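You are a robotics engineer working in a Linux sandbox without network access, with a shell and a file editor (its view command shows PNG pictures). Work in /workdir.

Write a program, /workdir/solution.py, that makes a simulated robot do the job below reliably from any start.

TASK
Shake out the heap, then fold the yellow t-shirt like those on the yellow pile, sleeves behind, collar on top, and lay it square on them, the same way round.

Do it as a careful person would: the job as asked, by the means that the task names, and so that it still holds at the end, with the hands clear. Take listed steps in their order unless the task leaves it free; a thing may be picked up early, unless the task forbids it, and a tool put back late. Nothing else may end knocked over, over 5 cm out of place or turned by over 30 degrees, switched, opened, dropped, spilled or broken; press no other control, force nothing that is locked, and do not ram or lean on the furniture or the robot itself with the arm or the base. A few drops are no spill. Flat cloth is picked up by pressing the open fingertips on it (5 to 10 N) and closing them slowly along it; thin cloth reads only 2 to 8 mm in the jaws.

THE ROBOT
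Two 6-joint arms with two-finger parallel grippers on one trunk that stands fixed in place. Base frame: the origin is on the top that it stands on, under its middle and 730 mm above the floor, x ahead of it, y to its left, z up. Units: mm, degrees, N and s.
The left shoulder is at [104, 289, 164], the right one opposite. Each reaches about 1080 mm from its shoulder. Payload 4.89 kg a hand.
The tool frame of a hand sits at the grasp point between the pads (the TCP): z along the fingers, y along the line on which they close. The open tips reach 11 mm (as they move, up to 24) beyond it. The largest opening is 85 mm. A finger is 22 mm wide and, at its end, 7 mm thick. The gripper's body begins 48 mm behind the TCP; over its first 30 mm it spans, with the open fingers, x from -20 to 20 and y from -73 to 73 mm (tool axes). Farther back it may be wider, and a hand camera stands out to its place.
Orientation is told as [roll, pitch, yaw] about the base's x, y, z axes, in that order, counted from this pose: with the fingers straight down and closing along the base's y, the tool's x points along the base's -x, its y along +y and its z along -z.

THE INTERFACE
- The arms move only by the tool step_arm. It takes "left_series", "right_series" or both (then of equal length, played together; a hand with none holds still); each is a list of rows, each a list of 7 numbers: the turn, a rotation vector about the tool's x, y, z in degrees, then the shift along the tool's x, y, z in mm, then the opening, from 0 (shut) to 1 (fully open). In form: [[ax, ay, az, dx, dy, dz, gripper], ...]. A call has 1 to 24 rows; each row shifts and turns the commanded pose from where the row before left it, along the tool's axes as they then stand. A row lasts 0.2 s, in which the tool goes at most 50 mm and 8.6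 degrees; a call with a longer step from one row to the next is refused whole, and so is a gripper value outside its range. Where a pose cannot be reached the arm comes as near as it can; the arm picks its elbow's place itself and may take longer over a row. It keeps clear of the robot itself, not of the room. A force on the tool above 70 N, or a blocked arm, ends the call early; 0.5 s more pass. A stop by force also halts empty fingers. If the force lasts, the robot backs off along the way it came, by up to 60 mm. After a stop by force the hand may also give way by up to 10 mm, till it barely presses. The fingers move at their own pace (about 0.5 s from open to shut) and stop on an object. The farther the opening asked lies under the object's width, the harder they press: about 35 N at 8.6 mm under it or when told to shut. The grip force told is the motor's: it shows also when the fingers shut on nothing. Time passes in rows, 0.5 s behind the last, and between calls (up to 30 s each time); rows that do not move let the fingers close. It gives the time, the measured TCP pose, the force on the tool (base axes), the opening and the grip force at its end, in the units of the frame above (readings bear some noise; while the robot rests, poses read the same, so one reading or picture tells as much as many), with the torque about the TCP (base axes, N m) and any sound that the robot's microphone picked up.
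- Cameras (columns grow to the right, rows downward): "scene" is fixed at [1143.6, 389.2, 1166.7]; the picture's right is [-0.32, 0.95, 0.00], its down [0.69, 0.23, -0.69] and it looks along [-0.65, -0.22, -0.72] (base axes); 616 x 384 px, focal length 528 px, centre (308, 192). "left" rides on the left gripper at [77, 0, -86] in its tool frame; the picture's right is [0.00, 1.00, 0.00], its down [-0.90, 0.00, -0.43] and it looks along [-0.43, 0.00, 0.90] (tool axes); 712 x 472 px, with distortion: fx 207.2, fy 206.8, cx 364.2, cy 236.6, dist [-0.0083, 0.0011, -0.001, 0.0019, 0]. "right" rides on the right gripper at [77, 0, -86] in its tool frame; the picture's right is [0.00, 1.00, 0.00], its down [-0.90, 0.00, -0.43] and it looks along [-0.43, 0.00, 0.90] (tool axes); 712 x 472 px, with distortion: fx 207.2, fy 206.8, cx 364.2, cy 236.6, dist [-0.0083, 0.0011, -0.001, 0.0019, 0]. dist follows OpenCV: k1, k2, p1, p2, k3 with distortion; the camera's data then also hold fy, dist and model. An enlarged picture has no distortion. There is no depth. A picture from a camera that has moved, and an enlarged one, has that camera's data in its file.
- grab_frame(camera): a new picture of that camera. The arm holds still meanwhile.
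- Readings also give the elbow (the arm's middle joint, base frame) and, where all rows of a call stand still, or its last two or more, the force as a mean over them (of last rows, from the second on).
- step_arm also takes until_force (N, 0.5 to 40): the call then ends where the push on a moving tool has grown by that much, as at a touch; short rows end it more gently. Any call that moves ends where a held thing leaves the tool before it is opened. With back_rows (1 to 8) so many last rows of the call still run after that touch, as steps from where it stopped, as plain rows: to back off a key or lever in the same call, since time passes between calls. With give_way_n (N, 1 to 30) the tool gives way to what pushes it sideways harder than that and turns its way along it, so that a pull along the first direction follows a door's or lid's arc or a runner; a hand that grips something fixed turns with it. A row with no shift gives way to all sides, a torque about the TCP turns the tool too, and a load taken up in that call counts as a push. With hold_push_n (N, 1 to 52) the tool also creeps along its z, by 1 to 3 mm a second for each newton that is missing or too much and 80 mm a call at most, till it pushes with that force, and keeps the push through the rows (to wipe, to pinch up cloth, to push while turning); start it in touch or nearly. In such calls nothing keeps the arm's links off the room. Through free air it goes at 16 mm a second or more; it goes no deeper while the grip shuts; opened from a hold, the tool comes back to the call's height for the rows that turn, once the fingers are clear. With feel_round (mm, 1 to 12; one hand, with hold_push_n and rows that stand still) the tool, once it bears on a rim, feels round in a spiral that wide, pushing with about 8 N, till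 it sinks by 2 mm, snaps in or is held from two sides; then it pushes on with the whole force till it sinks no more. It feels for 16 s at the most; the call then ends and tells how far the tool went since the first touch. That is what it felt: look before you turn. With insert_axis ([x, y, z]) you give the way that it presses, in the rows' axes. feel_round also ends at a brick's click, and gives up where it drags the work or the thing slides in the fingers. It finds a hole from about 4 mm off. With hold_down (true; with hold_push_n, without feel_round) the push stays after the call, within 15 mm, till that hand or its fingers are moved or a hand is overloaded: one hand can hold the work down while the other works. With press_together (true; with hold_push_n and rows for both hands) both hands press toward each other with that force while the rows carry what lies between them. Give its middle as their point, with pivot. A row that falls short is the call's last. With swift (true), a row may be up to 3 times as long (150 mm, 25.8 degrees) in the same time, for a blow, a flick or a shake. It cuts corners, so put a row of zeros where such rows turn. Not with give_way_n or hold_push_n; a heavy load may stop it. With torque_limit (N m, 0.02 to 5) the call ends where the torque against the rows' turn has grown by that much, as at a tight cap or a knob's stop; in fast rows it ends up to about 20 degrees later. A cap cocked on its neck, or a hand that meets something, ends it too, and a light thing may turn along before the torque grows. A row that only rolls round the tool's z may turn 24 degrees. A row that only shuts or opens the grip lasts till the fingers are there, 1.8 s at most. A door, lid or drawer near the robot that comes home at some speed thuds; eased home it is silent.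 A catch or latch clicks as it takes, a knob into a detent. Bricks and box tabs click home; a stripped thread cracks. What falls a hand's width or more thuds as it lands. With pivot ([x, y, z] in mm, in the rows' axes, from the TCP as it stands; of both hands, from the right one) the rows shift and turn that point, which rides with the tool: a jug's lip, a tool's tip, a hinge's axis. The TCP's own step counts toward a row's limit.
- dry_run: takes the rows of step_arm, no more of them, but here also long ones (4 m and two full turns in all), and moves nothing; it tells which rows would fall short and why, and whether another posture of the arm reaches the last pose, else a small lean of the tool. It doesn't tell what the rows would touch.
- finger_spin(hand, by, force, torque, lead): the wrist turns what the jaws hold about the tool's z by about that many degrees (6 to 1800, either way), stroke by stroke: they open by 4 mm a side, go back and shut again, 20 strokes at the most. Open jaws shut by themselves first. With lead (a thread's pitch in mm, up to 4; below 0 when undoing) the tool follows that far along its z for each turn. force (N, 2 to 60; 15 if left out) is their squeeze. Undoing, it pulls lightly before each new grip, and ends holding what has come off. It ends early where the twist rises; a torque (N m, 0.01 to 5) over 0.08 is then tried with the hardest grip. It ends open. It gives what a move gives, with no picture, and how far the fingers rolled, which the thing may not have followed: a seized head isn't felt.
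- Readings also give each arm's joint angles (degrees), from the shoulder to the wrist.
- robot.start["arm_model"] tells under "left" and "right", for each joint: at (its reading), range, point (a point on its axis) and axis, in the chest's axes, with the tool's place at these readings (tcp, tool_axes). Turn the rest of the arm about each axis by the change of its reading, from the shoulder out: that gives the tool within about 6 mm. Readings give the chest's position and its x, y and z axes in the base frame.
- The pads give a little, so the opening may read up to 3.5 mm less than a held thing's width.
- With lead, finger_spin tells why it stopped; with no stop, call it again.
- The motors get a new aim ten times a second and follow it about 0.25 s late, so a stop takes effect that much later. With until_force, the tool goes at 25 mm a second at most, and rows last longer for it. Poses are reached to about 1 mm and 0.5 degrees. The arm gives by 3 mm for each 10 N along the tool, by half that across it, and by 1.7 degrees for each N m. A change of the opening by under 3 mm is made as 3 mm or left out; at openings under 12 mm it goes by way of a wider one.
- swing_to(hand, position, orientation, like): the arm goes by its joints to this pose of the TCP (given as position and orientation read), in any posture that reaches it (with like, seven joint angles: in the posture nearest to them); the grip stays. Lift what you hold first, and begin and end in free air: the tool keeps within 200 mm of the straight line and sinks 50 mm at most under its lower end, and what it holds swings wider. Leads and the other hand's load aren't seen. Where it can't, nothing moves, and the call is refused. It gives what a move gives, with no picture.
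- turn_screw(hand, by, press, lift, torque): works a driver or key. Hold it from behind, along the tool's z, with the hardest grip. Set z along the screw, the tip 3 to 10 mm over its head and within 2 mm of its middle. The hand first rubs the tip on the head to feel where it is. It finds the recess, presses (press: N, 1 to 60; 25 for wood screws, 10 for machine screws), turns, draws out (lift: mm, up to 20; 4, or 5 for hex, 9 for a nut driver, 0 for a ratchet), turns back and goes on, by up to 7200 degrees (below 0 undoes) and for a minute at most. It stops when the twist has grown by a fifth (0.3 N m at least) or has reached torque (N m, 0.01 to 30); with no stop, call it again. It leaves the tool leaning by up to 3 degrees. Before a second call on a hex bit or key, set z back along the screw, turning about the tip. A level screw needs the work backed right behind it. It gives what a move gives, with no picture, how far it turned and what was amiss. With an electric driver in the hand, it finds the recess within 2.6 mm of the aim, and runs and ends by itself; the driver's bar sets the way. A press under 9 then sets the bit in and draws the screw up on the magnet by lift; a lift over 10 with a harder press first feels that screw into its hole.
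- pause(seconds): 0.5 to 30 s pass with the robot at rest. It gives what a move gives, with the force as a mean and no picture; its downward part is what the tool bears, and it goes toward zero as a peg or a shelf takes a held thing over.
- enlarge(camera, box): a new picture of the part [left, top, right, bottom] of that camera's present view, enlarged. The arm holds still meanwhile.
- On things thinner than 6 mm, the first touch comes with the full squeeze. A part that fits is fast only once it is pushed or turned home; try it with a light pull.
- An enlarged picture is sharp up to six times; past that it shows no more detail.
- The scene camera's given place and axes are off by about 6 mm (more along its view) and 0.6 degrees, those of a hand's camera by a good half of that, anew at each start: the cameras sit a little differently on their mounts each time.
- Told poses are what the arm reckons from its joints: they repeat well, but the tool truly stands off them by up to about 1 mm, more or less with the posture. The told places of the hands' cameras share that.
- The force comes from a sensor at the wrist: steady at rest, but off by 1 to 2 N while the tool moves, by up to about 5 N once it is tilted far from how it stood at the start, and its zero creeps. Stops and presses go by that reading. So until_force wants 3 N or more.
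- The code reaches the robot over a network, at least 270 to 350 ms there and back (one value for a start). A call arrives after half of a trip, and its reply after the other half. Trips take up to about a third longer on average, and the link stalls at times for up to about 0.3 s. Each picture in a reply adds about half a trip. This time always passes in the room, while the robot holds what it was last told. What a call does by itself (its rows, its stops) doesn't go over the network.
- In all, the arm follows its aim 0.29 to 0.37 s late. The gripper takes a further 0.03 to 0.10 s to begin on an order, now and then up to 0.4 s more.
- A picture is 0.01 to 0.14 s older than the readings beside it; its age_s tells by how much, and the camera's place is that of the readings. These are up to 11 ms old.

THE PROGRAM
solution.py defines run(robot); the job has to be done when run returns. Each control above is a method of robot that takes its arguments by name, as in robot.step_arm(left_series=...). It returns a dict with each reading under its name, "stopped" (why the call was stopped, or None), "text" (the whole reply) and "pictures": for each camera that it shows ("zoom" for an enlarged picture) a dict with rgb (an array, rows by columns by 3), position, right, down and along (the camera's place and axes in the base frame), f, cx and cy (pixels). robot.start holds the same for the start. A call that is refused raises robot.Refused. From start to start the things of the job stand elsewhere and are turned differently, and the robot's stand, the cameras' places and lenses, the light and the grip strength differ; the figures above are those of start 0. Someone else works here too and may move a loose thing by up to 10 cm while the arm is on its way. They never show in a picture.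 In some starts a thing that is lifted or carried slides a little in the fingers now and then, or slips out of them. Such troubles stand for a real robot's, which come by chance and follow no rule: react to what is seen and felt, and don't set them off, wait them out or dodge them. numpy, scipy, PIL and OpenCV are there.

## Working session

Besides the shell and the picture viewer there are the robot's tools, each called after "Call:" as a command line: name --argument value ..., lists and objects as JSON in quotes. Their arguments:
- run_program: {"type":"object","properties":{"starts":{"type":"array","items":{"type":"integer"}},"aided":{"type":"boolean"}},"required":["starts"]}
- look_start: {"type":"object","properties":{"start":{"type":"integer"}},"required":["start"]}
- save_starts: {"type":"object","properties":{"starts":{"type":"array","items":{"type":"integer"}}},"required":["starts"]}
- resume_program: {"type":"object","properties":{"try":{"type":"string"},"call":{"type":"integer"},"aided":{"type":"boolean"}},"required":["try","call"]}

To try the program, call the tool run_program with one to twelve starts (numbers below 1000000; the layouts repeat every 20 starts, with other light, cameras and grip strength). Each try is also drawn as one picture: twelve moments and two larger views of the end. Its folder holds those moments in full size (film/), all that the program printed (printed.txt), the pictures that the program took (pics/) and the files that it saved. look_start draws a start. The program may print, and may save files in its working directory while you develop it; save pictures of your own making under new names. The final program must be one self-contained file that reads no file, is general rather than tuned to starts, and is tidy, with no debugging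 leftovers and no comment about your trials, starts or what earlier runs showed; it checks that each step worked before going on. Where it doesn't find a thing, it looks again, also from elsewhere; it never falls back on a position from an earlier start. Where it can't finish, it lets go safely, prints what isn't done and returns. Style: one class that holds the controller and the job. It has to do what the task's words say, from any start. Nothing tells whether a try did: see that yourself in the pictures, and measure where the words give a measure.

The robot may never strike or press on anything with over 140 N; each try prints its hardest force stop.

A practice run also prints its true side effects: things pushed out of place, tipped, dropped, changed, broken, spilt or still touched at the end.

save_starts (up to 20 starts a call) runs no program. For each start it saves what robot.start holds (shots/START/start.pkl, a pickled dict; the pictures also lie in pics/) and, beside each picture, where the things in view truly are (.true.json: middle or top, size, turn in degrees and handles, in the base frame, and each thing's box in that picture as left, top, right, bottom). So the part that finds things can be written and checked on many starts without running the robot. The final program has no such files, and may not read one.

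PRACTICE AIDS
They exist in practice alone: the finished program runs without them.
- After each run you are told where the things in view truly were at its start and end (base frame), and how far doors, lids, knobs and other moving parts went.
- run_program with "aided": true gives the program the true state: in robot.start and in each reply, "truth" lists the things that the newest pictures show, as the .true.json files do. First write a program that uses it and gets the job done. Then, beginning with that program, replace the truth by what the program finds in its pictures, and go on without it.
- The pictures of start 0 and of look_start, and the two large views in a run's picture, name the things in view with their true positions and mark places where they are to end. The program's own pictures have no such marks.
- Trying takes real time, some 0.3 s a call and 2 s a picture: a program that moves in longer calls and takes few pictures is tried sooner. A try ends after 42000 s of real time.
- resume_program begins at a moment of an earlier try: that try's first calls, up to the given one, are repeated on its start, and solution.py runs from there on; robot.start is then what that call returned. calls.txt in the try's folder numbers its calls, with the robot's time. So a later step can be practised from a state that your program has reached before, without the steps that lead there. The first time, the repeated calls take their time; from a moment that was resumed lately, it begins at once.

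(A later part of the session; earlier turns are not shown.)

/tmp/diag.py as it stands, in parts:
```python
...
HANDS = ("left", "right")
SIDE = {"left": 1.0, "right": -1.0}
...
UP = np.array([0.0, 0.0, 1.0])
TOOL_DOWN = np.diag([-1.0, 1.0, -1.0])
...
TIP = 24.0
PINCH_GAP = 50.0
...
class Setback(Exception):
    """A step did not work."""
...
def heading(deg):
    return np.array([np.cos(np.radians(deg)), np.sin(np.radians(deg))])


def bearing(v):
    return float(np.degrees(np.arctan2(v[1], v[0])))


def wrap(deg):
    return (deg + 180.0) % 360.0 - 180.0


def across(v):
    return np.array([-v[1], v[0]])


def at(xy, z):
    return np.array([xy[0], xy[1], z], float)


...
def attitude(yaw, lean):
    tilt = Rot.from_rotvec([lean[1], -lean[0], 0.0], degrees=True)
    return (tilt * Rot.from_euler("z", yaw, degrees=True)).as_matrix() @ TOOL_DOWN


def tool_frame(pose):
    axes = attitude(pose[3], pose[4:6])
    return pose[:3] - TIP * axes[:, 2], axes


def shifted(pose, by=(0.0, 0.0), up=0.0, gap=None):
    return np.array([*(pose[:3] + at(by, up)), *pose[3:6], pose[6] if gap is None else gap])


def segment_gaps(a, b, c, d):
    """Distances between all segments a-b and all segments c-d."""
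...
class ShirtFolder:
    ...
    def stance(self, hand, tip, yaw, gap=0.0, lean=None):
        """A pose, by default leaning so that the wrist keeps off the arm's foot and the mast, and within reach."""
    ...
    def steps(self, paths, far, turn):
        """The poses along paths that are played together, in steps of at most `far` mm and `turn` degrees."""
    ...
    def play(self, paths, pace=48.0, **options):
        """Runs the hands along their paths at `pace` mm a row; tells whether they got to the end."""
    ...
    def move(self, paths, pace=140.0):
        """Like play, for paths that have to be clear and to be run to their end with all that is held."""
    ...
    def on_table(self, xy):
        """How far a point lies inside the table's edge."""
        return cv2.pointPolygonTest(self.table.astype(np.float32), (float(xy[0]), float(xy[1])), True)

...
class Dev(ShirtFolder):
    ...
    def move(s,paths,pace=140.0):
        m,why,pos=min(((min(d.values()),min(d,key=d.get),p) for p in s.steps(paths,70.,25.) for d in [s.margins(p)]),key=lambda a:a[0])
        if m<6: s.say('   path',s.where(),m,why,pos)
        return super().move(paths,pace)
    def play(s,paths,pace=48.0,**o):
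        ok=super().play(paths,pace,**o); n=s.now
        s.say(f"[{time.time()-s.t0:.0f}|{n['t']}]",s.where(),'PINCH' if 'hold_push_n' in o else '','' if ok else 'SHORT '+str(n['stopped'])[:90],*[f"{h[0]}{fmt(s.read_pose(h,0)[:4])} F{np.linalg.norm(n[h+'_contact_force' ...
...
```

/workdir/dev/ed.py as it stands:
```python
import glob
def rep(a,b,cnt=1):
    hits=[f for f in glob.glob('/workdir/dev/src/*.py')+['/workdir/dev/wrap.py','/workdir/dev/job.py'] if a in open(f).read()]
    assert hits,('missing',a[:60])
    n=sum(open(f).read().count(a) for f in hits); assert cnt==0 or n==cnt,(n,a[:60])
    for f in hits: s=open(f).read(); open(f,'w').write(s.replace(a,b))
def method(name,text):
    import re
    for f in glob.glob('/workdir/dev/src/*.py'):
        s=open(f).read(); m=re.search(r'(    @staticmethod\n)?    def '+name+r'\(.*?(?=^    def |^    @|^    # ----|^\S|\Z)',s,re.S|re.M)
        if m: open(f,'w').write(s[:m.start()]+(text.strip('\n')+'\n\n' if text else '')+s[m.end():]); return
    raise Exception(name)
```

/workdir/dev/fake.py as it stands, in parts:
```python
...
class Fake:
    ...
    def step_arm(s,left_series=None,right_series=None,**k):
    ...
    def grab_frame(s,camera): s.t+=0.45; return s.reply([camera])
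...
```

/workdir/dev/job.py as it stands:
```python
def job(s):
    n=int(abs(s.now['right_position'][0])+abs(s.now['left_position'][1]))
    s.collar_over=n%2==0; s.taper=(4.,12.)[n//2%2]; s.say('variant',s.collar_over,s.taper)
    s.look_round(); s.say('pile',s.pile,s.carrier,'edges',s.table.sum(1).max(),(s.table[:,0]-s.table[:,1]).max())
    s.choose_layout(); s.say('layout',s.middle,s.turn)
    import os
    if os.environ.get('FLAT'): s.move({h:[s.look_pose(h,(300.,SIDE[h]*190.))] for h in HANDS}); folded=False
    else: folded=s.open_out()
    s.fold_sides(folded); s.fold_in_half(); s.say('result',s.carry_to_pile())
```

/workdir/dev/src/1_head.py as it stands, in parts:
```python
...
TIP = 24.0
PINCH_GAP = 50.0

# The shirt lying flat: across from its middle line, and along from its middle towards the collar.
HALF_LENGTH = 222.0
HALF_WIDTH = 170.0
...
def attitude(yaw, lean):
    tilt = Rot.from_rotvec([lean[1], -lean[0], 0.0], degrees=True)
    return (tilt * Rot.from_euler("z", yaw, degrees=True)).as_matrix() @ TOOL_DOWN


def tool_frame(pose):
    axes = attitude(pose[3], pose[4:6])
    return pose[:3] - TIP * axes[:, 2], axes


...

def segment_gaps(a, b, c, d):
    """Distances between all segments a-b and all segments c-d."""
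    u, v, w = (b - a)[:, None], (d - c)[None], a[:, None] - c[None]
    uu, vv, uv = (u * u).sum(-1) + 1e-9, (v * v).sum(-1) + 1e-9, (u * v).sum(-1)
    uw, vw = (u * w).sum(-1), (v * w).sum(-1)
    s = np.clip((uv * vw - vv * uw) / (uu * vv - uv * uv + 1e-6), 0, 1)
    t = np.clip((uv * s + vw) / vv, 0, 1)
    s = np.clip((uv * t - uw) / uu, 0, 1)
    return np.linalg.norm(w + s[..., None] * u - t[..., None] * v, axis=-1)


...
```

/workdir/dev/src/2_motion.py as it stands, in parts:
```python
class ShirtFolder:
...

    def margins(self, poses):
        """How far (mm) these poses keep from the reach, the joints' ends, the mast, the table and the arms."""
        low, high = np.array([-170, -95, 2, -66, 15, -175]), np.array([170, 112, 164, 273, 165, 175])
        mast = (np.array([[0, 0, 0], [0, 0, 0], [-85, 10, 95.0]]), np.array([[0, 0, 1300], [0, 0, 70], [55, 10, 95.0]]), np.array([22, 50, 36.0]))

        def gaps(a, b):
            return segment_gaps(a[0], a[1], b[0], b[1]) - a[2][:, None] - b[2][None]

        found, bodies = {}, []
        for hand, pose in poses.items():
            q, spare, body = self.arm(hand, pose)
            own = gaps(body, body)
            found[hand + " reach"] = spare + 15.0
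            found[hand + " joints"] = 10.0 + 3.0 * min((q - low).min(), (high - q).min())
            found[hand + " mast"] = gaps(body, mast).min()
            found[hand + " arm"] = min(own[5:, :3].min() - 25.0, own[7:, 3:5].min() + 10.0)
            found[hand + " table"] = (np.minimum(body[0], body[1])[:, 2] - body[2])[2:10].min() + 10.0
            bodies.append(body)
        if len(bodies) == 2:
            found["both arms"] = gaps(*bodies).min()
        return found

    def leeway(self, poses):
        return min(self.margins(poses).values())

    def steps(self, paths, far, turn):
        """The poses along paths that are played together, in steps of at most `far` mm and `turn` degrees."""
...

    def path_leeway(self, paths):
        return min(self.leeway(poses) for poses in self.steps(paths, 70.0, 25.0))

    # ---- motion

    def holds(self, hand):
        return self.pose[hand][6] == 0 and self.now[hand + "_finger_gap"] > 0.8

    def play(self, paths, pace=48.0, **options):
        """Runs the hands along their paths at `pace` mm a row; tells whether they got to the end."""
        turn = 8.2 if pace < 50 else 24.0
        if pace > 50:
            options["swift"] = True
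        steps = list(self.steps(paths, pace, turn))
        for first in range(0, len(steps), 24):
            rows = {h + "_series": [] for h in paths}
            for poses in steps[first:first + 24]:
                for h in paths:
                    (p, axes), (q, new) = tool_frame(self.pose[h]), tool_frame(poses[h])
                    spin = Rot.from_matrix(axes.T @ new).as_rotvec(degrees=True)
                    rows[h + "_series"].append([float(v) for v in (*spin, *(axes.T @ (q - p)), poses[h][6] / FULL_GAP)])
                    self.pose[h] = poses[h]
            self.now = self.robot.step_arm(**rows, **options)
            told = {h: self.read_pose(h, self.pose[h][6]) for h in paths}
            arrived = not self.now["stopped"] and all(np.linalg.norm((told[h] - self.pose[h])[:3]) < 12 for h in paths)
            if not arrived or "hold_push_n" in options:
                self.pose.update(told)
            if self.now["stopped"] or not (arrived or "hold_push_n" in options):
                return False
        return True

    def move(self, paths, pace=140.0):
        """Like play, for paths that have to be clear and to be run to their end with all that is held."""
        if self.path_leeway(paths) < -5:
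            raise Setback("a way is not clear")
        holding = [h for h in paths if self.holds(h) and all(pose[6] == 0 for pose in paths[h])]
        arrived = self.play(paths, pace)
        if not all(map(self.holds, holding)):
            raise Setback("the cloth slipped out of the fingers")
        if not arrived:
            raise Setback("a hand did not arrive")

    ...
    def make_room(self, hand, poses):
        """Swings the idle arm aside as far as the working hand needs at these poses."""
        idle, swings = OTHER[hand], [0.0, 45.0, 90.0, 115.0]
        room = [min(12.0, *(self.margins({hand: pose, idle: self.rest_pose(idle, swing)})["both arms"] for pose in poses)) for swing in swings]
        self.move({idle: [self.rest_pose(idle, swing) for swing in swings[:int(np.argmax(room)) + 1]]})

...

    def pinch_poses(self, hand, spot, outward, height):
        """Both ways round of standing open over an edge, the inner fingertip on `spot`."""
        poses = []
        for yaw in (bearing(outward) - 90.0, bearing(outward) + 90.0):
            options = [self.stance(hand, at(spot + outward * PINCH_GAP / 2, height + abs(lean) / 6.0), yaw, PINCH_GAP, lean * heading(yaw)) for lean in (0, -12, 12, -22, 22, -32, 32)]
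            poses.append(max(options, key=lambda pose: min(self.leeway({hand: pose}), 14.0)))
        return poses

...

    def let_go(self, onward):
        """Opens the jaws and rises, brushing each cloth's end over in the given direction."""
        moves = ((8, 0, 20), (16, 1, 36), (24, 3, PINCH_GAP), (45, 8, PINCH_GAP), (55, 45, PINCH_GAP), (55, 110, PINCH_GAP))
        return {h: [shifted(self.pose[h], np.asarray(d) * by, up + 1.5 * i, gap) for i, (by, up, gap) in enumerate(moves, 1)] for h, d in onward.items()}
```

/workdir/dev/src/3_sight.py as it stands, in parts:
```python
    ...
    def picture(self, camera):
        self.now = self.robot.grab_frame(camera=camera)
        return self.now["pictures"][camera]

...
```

View /workdir/pics/a.png

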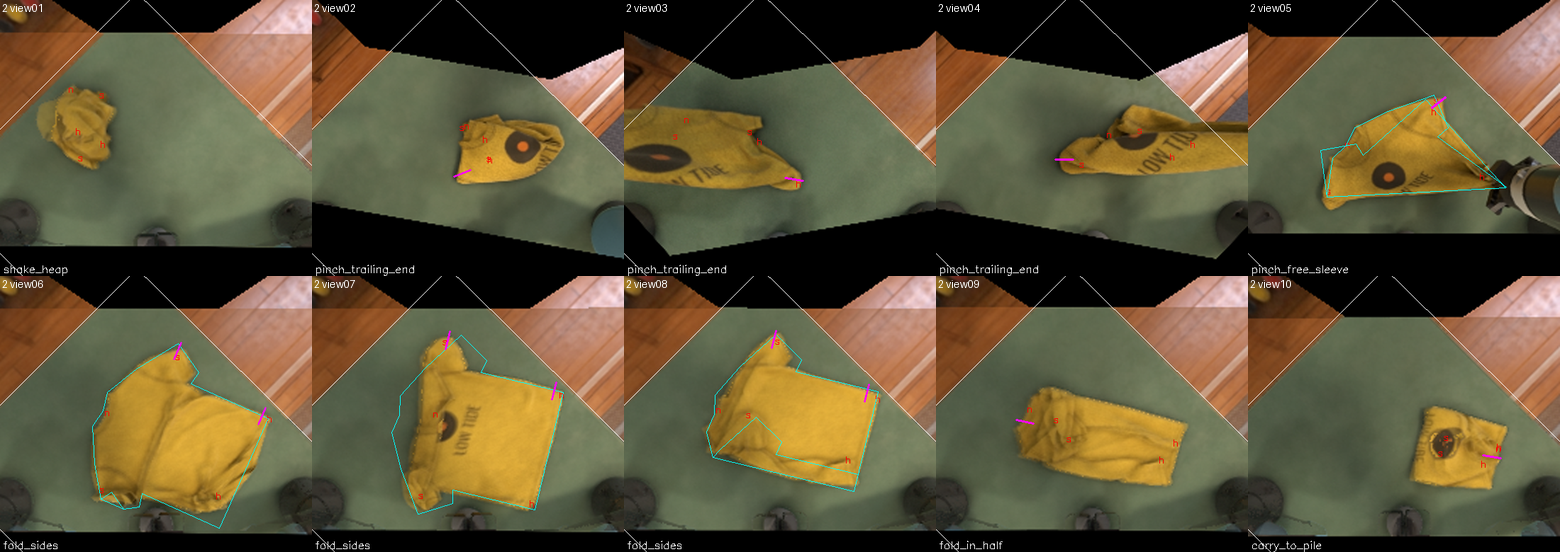

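View /workdir/runs/012_start2/film.png

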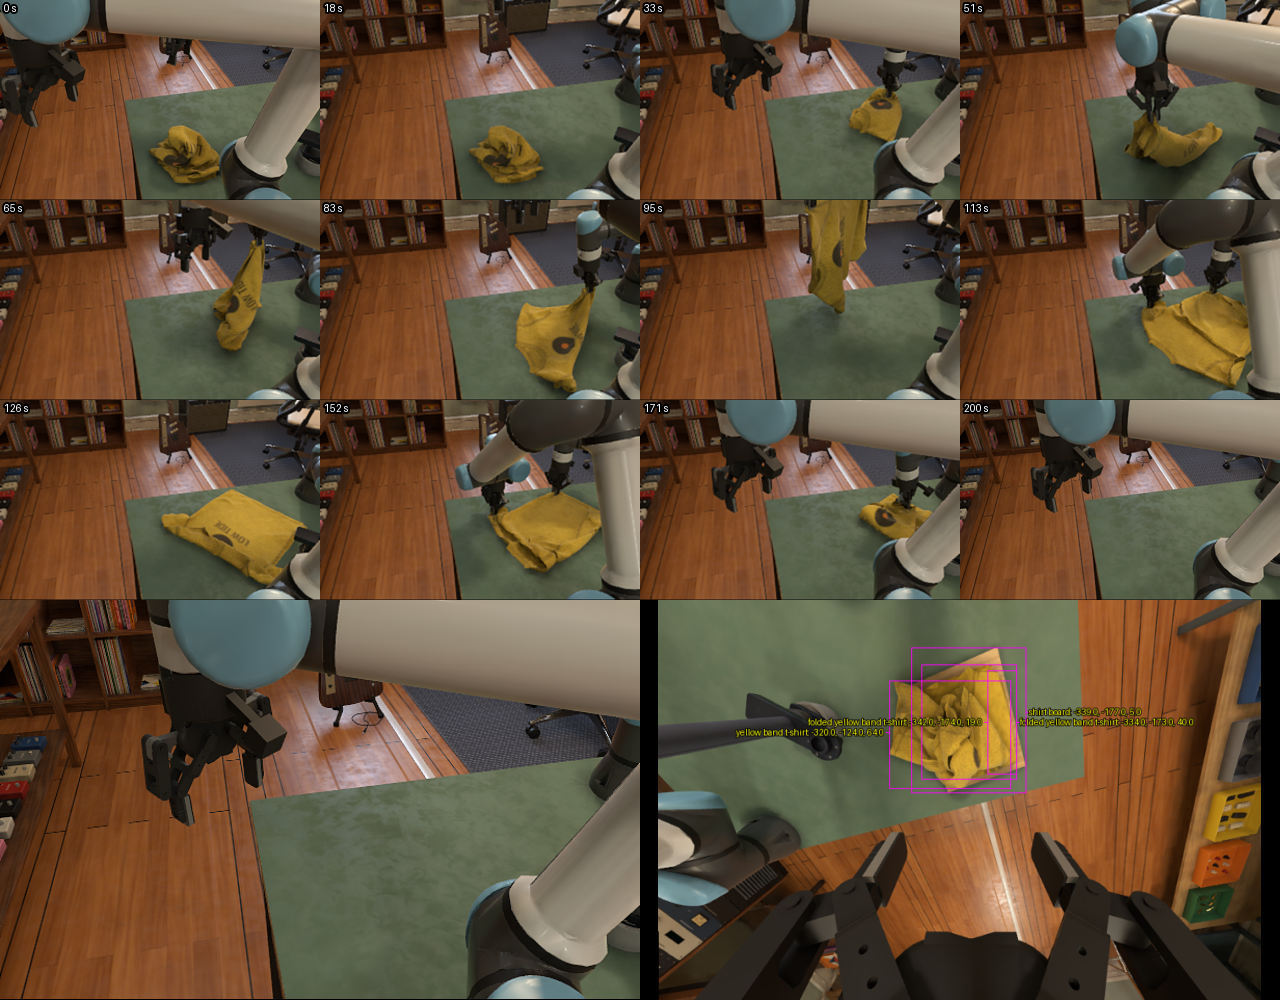

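```bash
cd /workdir/dev; cp -r src /tmp/src012; cat > /tmp/e1.py <<'EOF'
import sys; sys.path.insert(0,'/workdir/dev')
from ed import *
rep('''    tilt = Rot.from_rotvec([lean[1], -lean[0], 0.0], degrees=True)
    return (tilt * Rot.from_euler("z", yaw, degrees=True)).as_matrix() @ TOOL_DOWN
''','''    tilt = Rot.from_rotvec(np.asarray(lean, float) @ [[0, -1, 0], [1, 0, 0]], degrees=True)
    return (tilt * Rot.from_rotvec(np.multiply.outer(yaw, UP), degrees=True)).as_matrix() @ TOOL_DOWN
''')
rep('''    axes = attitude(pose[3], pose[4:6])
    return pose[:3] - TIP * axes[:, 2], axes
''','''    axes = attitude(pose[..., 3], pose[..., 4:6])
    return pose[..., :3] - TIP * axes[..., 2], axes
''')
rep('''def segment_gaps(a, b, c, d):
    """Distances between all segments a-b and all segments c-d."""
    u, v, w = (b - a)[:, None], (d - c)[None], a[:, None] - c[None]
    uu, vv, uv = (u * u).sum(-1) + 1e-9, (v * v).sum(-1) + 1e-9, (u * v).sum(-1)
    uw, vw = (u * w).sum(-1), (v * w).sum(-1)
''','''def dot(a, b):
    return np.einsum("...i,...i->...", a, b)


def capsule_gaps(first, second):
    """Gaps between all capsules of one list and all of another; a capsule is its two ends and its radius."""
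    first, second = first[..., :, None, :], second[..., None, :, :]
    u, v, w = first[..., 3:6] - first[..., :3], second[..., 3:6] - second[..., :3], first[..., :3] - second[..., :3]
    uu, vv, uv, uw, vw = dot(u, u), dot(v, v), dot(u, v), dot(u, w), dot(v, w)
''')
rep('''    return np.linalg.norm(w + s[..., None] * u - t[..., None] * v, axis=-1)
''','''    between = w + s[..., None] * u - t[..., None] * v
    return np.sqrt(dot(between, between)) - first[..., 6] - second[..., 6]
''')
rep('''PINCH_GAP = 50.0
''','''PINCH_GAP = 50.0
JOINT_RANGES = np.array([(-170, 170), (-95, 112), (2, 164), (-66, 273), (15, 165), (-175, 175)])
MAST = np.array([(0, 0, 0, 0, 0, 1300, 22), (0, 0, 0, 0, 0, 70, 50), (-85, 10, 95, 55, 10, 95, 36)], float)
''')
method('arm','''
    def arm(self, hand, poses):
        """Joint angles, spare reach and link capsules of an arm at each of these poses."""
        flip = np.array([1.0, -SIDE[hand], 1.0])
        tcp, axes = tool_frame(poses)
        tcp, x, y, z = tcp * flip, axes[..., 0] * flip, axes[..., 1] * flip, axes[..., 2] * flip
        foot = np.broadcast_to(at(self.base[hand], 164.0) * flip, tcp.shape)
        wrist = tcp - 242.0 * z
        reach_x, reach_y, _ = (wrist - foot).T
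        radius = np.hypot(reach_x, reach_y)
        q1 = np.arctan2(reach_y, reach_x) - np.arcsin(np.minimum(1.0, 134.0 / radius))
        e = np.stack([np.cos(q1), np.sin(q1), 0 * q1], -1)
        n = np.cross(UP, e)
        axis = np.cross(z, n)
        axis /= np.linalg.norm(axis, axis=-1, keepdims=True)
        knuckle = wrist - 100.0 * axis
        out, rise = dot(knuckle - foot, e), (knuckle - foot)[:, 2]
        span = np.hypot(out, rise)
        q3 = np.arccos(np.clip((span ** 2 - 425.0 ** 2 - 392.0 ** 2) / (2 * 425.0 * 392.0), -1, 1))
        q2 = np.arctan2(out, rise) - np.arctan2(392.0 * np.sin(q3), 425.0 + 392.0 * np.cos(q3))
        q4 = q2 + q3 - np.arctan2(dot(axis, e), axis[:, 2]) + np.pi / 2
        q5 = np.arccos(np.clip(-dot(z, n), -1, 1))
        q6 = -np.arctan2(dot(np.cross(axis, x), z), -dot(axis, x))
        q = np.degrees(np.stack([q1, q2, q3, q4, q5, q6], -1))
        for joint, about in ((0, 0.0), (3, 104.0), (5, wrap(q[:, 0]) + SIDE[hand] * poses[:, 3])):
            q[:, joint] = about + wrap(q[:, joint] - about)
        elbow = foot + 425.0 * (np.sin(q2)[:, None] * e + np.cos(q2)[:, None] * UP)
        links = [
            (foot - 164.0 * UP, foot + 10.0 * UP, 75.0),
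            (foot, foot + 150.0 * n, 62.0),
            (foot + 138.0 * n, elbow + 138.0 * n, 55.0),
            (elbow + 150.0 * n, elbow, 62.0),
            (elbow + 7.0 * n, knuckle - 127.0 * n, 45.0),
            (knuckle - 140.0 * n, knuckle, 45.0),
            (knuckle - 15.0 * axis, wrist, 45.0),
            (wrist - 15.0 * z, tcp - 110.0 * z, 45.0),
            (tcp - 65.0 * z - 50.0 * y, tcp - 65.0 * z + 50.0 * y, 25.0),
            (tcp - 100.0 * z + 75.0 * x, tcp - 150.0 * z + 90.0 * x, 24.0),
            (tcp - 50.0 * z, tcp, 20.0),
        ]
        body = np.stack([np.column_stack([a * flip, b * flip, np.full(len(a), r)]) for a, b, r in links], 1)
        return q, np.minimum(815.0 - span, radius - 140.0), body
''')
method('margins','''
    def margins(self, poses):
        """How far (mm) poses keep from the reach, the joints' ends, the mast, the table and the arms.

        Where the hands are given several poses each, the left one's run down and the right one's across.
        """
        found, bodies = {}, {}
        for hand, options in poses.items():
            q, spare, body = self.arm(hand, np.atleast_2d(options))
            own = capsule_gaps(body[:, 5:], body[:, :5])
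            margins = {
                "reach": spare + 15.0,
                "joints": 10.0 + 3.0 * np.minimum(q - JOINT_RANGES[:, 0], JOINT_RANGES[:, 1] - q).min(1),
                "mast": capsule_gaps(body, MAST).min((1, 2)),
                "arm": np.minimum(own[:, :, :3].min((1, 2)) - 25.0, own[:, 2:, 3:].min((1, 2)) + 10.0),
                "table": (np.minimum(body[..., 2], body[..., 5]) - body[..., 6])[:, 2:10].min(1) + 10.0,
            }
            found.update({(hand, name): values[:, None] if hand == "left" else values[None] for name, values in margins.items()})
            bodies[hand] = body
        if len(bodies) == 2:
            found["both", "arms"] = capsule_gaps(bodies["left"][:, None], bodies["right"][None]).min((2, 3))
        return found
''')
method('leeway','''
    def leeway(self, poses):
        return min(values.min() for values in self.margins(poses).values())
''')
method('path_leeway','''
    def path_leeway(self, paths):
        return min(self.leeway(poses) for poses in self.steps(paths, 70.0, 25.0))

    @staticmethod
    def leaned(pose):
        """The pose with its fingers leaned in several ways; open jaws stay level."""
        tilts = [(a, 0) for a in (0, -12, 12, -24, 24, -36, 36)] if pose[6] else list(itertools.product((0, -16, 16, -32, 32), repeat=2))
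        options = np.tile(pose, (len(tilts), 1))
        options[:, 4:6] += tilts @ np.array([heading(pose[3]), heading(pose[3] + 90.0)])
        return options[np.linalg.norm(options[:, 4:6], axis=1) <= max(52.0, np.linalg.norm(pose[4:6]) + 1)]

    def steer(self, paths):
        """The paths with the fingers leaned as far as it takes to keep clear, and their leeway."""
        room = self.path_leeway(paths)
        if room >= 10:
            return paths, room
        total, before, trail = np.zeros((1, 1)), {h: self.pose[h][None] for h in HANDS}, []
        for poses in self.steps(paths, 70.0, 25.0):
            options = {h: self.leaned(poses[h]) if h in paths else poses[h][None] for h in HANDS}
            sway = [((options[h][:, None, 4:6] - before[h][None, :, 4:6]) ** 2).sum(-1) / 40.0 for h in HANDS]
            tilt = [np.linalg.norm(options[h] - poses[h], axis=1) / 8.0 for h in HANDS]
            ways = (total + sway[0][:, None, :, None] + sway[1][None, :, None, :]).reshape(len(tilt[0]), len(tilt[1]), -1)
            total = ways.min(-1) + tilt[0][:, None] + tilt[1] + sum(np.maximum(16.0 - values, 0) ** 2 for values in self.margins(options).values())
            trail.append((options, ways.argmin(-1)))
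            before = options
        steered, k = {h: [] for h in paths}, total.argmin()
        for options, came_from in reversed(trail):
            picks = dict(zip(HANDS, np.unravel_index(k, came_from.shape)))
            for h in paths:
                steered[h].insert(0, options[h][picks[h]])
            k = came_from.ravel()[k]
        return max((paths, room), (steered, self.path_leeway(steered)), key=lambda found: found[1])
''')
rep('''        if self.path_leeway(paths) < -5:
            raise Setback("a way is not clear")
''','''        paths, room = self.steer(paths)
        if room < -5:
            raise Setback("a way is not clear")
''')
rep('''            self.now = self.robot.step_arm(**rows, **options)
''','''            self.now = {**self.now, **self.robot.step_arm(**rows, **options)}
''')
rep('''        self.now = self.robot.grab_frame(camera=camera)
''','''        self.now = {**self.now, **self.robot.grab_frame(camera=camera)}
''')
rep('''["both arms"] for pose''','''["both", "arms"].min() for pose''')
method('pinch_poses','')
method('pinch','''
    def pinch(self, edges, then, spin=0.0, height=6.0):
        """Pinches up cloth, given for each hand as (spot of the inner fingertip, direction to the outer one).

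        The wrists are set so that they can go on through the fingertip points in `then`, turning by `spin`.
        """
        if min(self.on_table(spot + out * outward) for spot, outward in edges.values() for out in (0.0, PINCH_GAP)) < 12:
            raise Setback("the cloth lies too near the table's edge")
        choices = []
        for quarters in itertools.product((-90.0, 90.0), repeat=len(edges)):
            paths, fuss = {}, 0.0
            for (h, (spot, outward)), quarter in zip(edges.items(), quarters):
                over = self.stance(h, at(spot + outward * PINCH_GAP / 2, height), bearing(outward) + quarter, PINCH_GAP, (0.0, 0.0))
                paths[h] = [shifted(over, up=up) for up in (110, 50, 18, 4, 0)] + self.carried(h, then[h], spin, over[3])
                fuss += 0.02 * abs(over[3] - self.pose[h][3])
            choices.append((fuss, paths))
        choices.sort(key=lambda choice: choice[0] - min(self.path_leeway(choice[1]), 16.0))
        best = None
        for _, paths in choices:
            found = self.steer(paths)
            if best is None or found[1] > best[1]:
                best = found
            if best[1] >= 8:
                break
        down = {h: [pose for pose in path if pose[6] > 0] for h, path in best[0].items()}
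        self.move(down, steer=False)
        gaps = [PINCH_GAP] * 4 + list(np.arange(PINCH_GAP - 11, 5, -11)) + [0.0]
        self.play({h: [shifted(down[h][-1], outward * (gap - PINCH_GAP) / 2, gap=gap) for gap in gaps] for h, (_, outward) in edges.items()}, hold_push_n=7.0)
        return all(map(self.holds, edges))
''')
rep('''    def move(self, paths, pace=140.0):
        """Like''','''    def move(self, paths, pace=140.0, steer=True):
        """Like''')
rep('''        paths, room = self.steer(paths)
''','''        paths, room = self.steer(paths) if steer else (paths, self.path_leeway(paths))
''')
method('carried','''
    def carried(self, hand, tips, spin=0.0, yaw=None):
        """A path through these fingertip points with shut jaws that turn by `spin` on the way."""
        path = [self.stance(hand, np.asarray(tip, float), 0.0) for tip in tips]
        for i, pose in enumerate(path):
            pose[3] = (self.pose[hand][3] if yaw is None else yaw) + spin * (i + 1) / len(path)
        return path
''')
method('let_go','''
    def let_go(self, onward):
        """Paths that open the jaws and rise, brushing each cloth's end over in the given direction."""
        moves = ((8, 0, 20), (16, 0, 36), (24, 0, PINCH_GAP), (48, 1, PINCH_GAP), (56, 35, PINCH_GAP), (56, 110, PINCH_GAP))
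        paths = {}
        for h, direction in onward.items():
            slope = abs(tool_frame(self.pose[h])[1][2, 1])
            paths[h] = [shifted(self.pose[h], np.asarray(direction) * by, up + slope * gap / 2, gap) for by, up, gap in moves]
        return paths
''')
EOF
python3 /tmp/e1.py; cat > /tmp/t.py <<'EOF'
import runpy,pickle,numpy as np,glob,time,types
def load(d):
    g={}; exec(''.join(open(f).read() for f in sorted(glob.glob(d+'/[1-9]*.py'))),g); return g
a,b=load('/tmp/src012'),load('/workdir/dev/src')
st=pickle.load(open('/workdir/shots/0/start.pkl','rb')); r=types.SimpleNamespace(start=st)
A,B=a['ShirtFolder'](r),b['ShirtFolder'](r); rng=np.random.default_rng(0); w=0
for i in range(300):
    P={h:np.r_[rng.uniform(-500,500,2),rng.uniform(0,600),rng.uniform(-170,170),rng.uniform(-30,30,2),0] for h in('left','right')}
    m,n=A.margins(P),B.margins(P)
    for k,v in n.items():
        d=abs(m[' '.join(k)]-v.min())
        if d>0.1: w+=1; print(k,m[' '.join(k)],v.min()) if w<8 else 0
print(w); t=time.time(); [B.leeway(P) for _ in range(100)]; print((time.time()-t)*10,'ms'); t=time.time(); [B.leeway({h:B.leaned(p) for h,p in P.items()}) for _ in range(100)]; print((time.time()-t)*10,'ms')
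EOF
python3 /tmp/t.py
```

```text
0
1.0480499267578125 ms
8.594658374786377 ms
```

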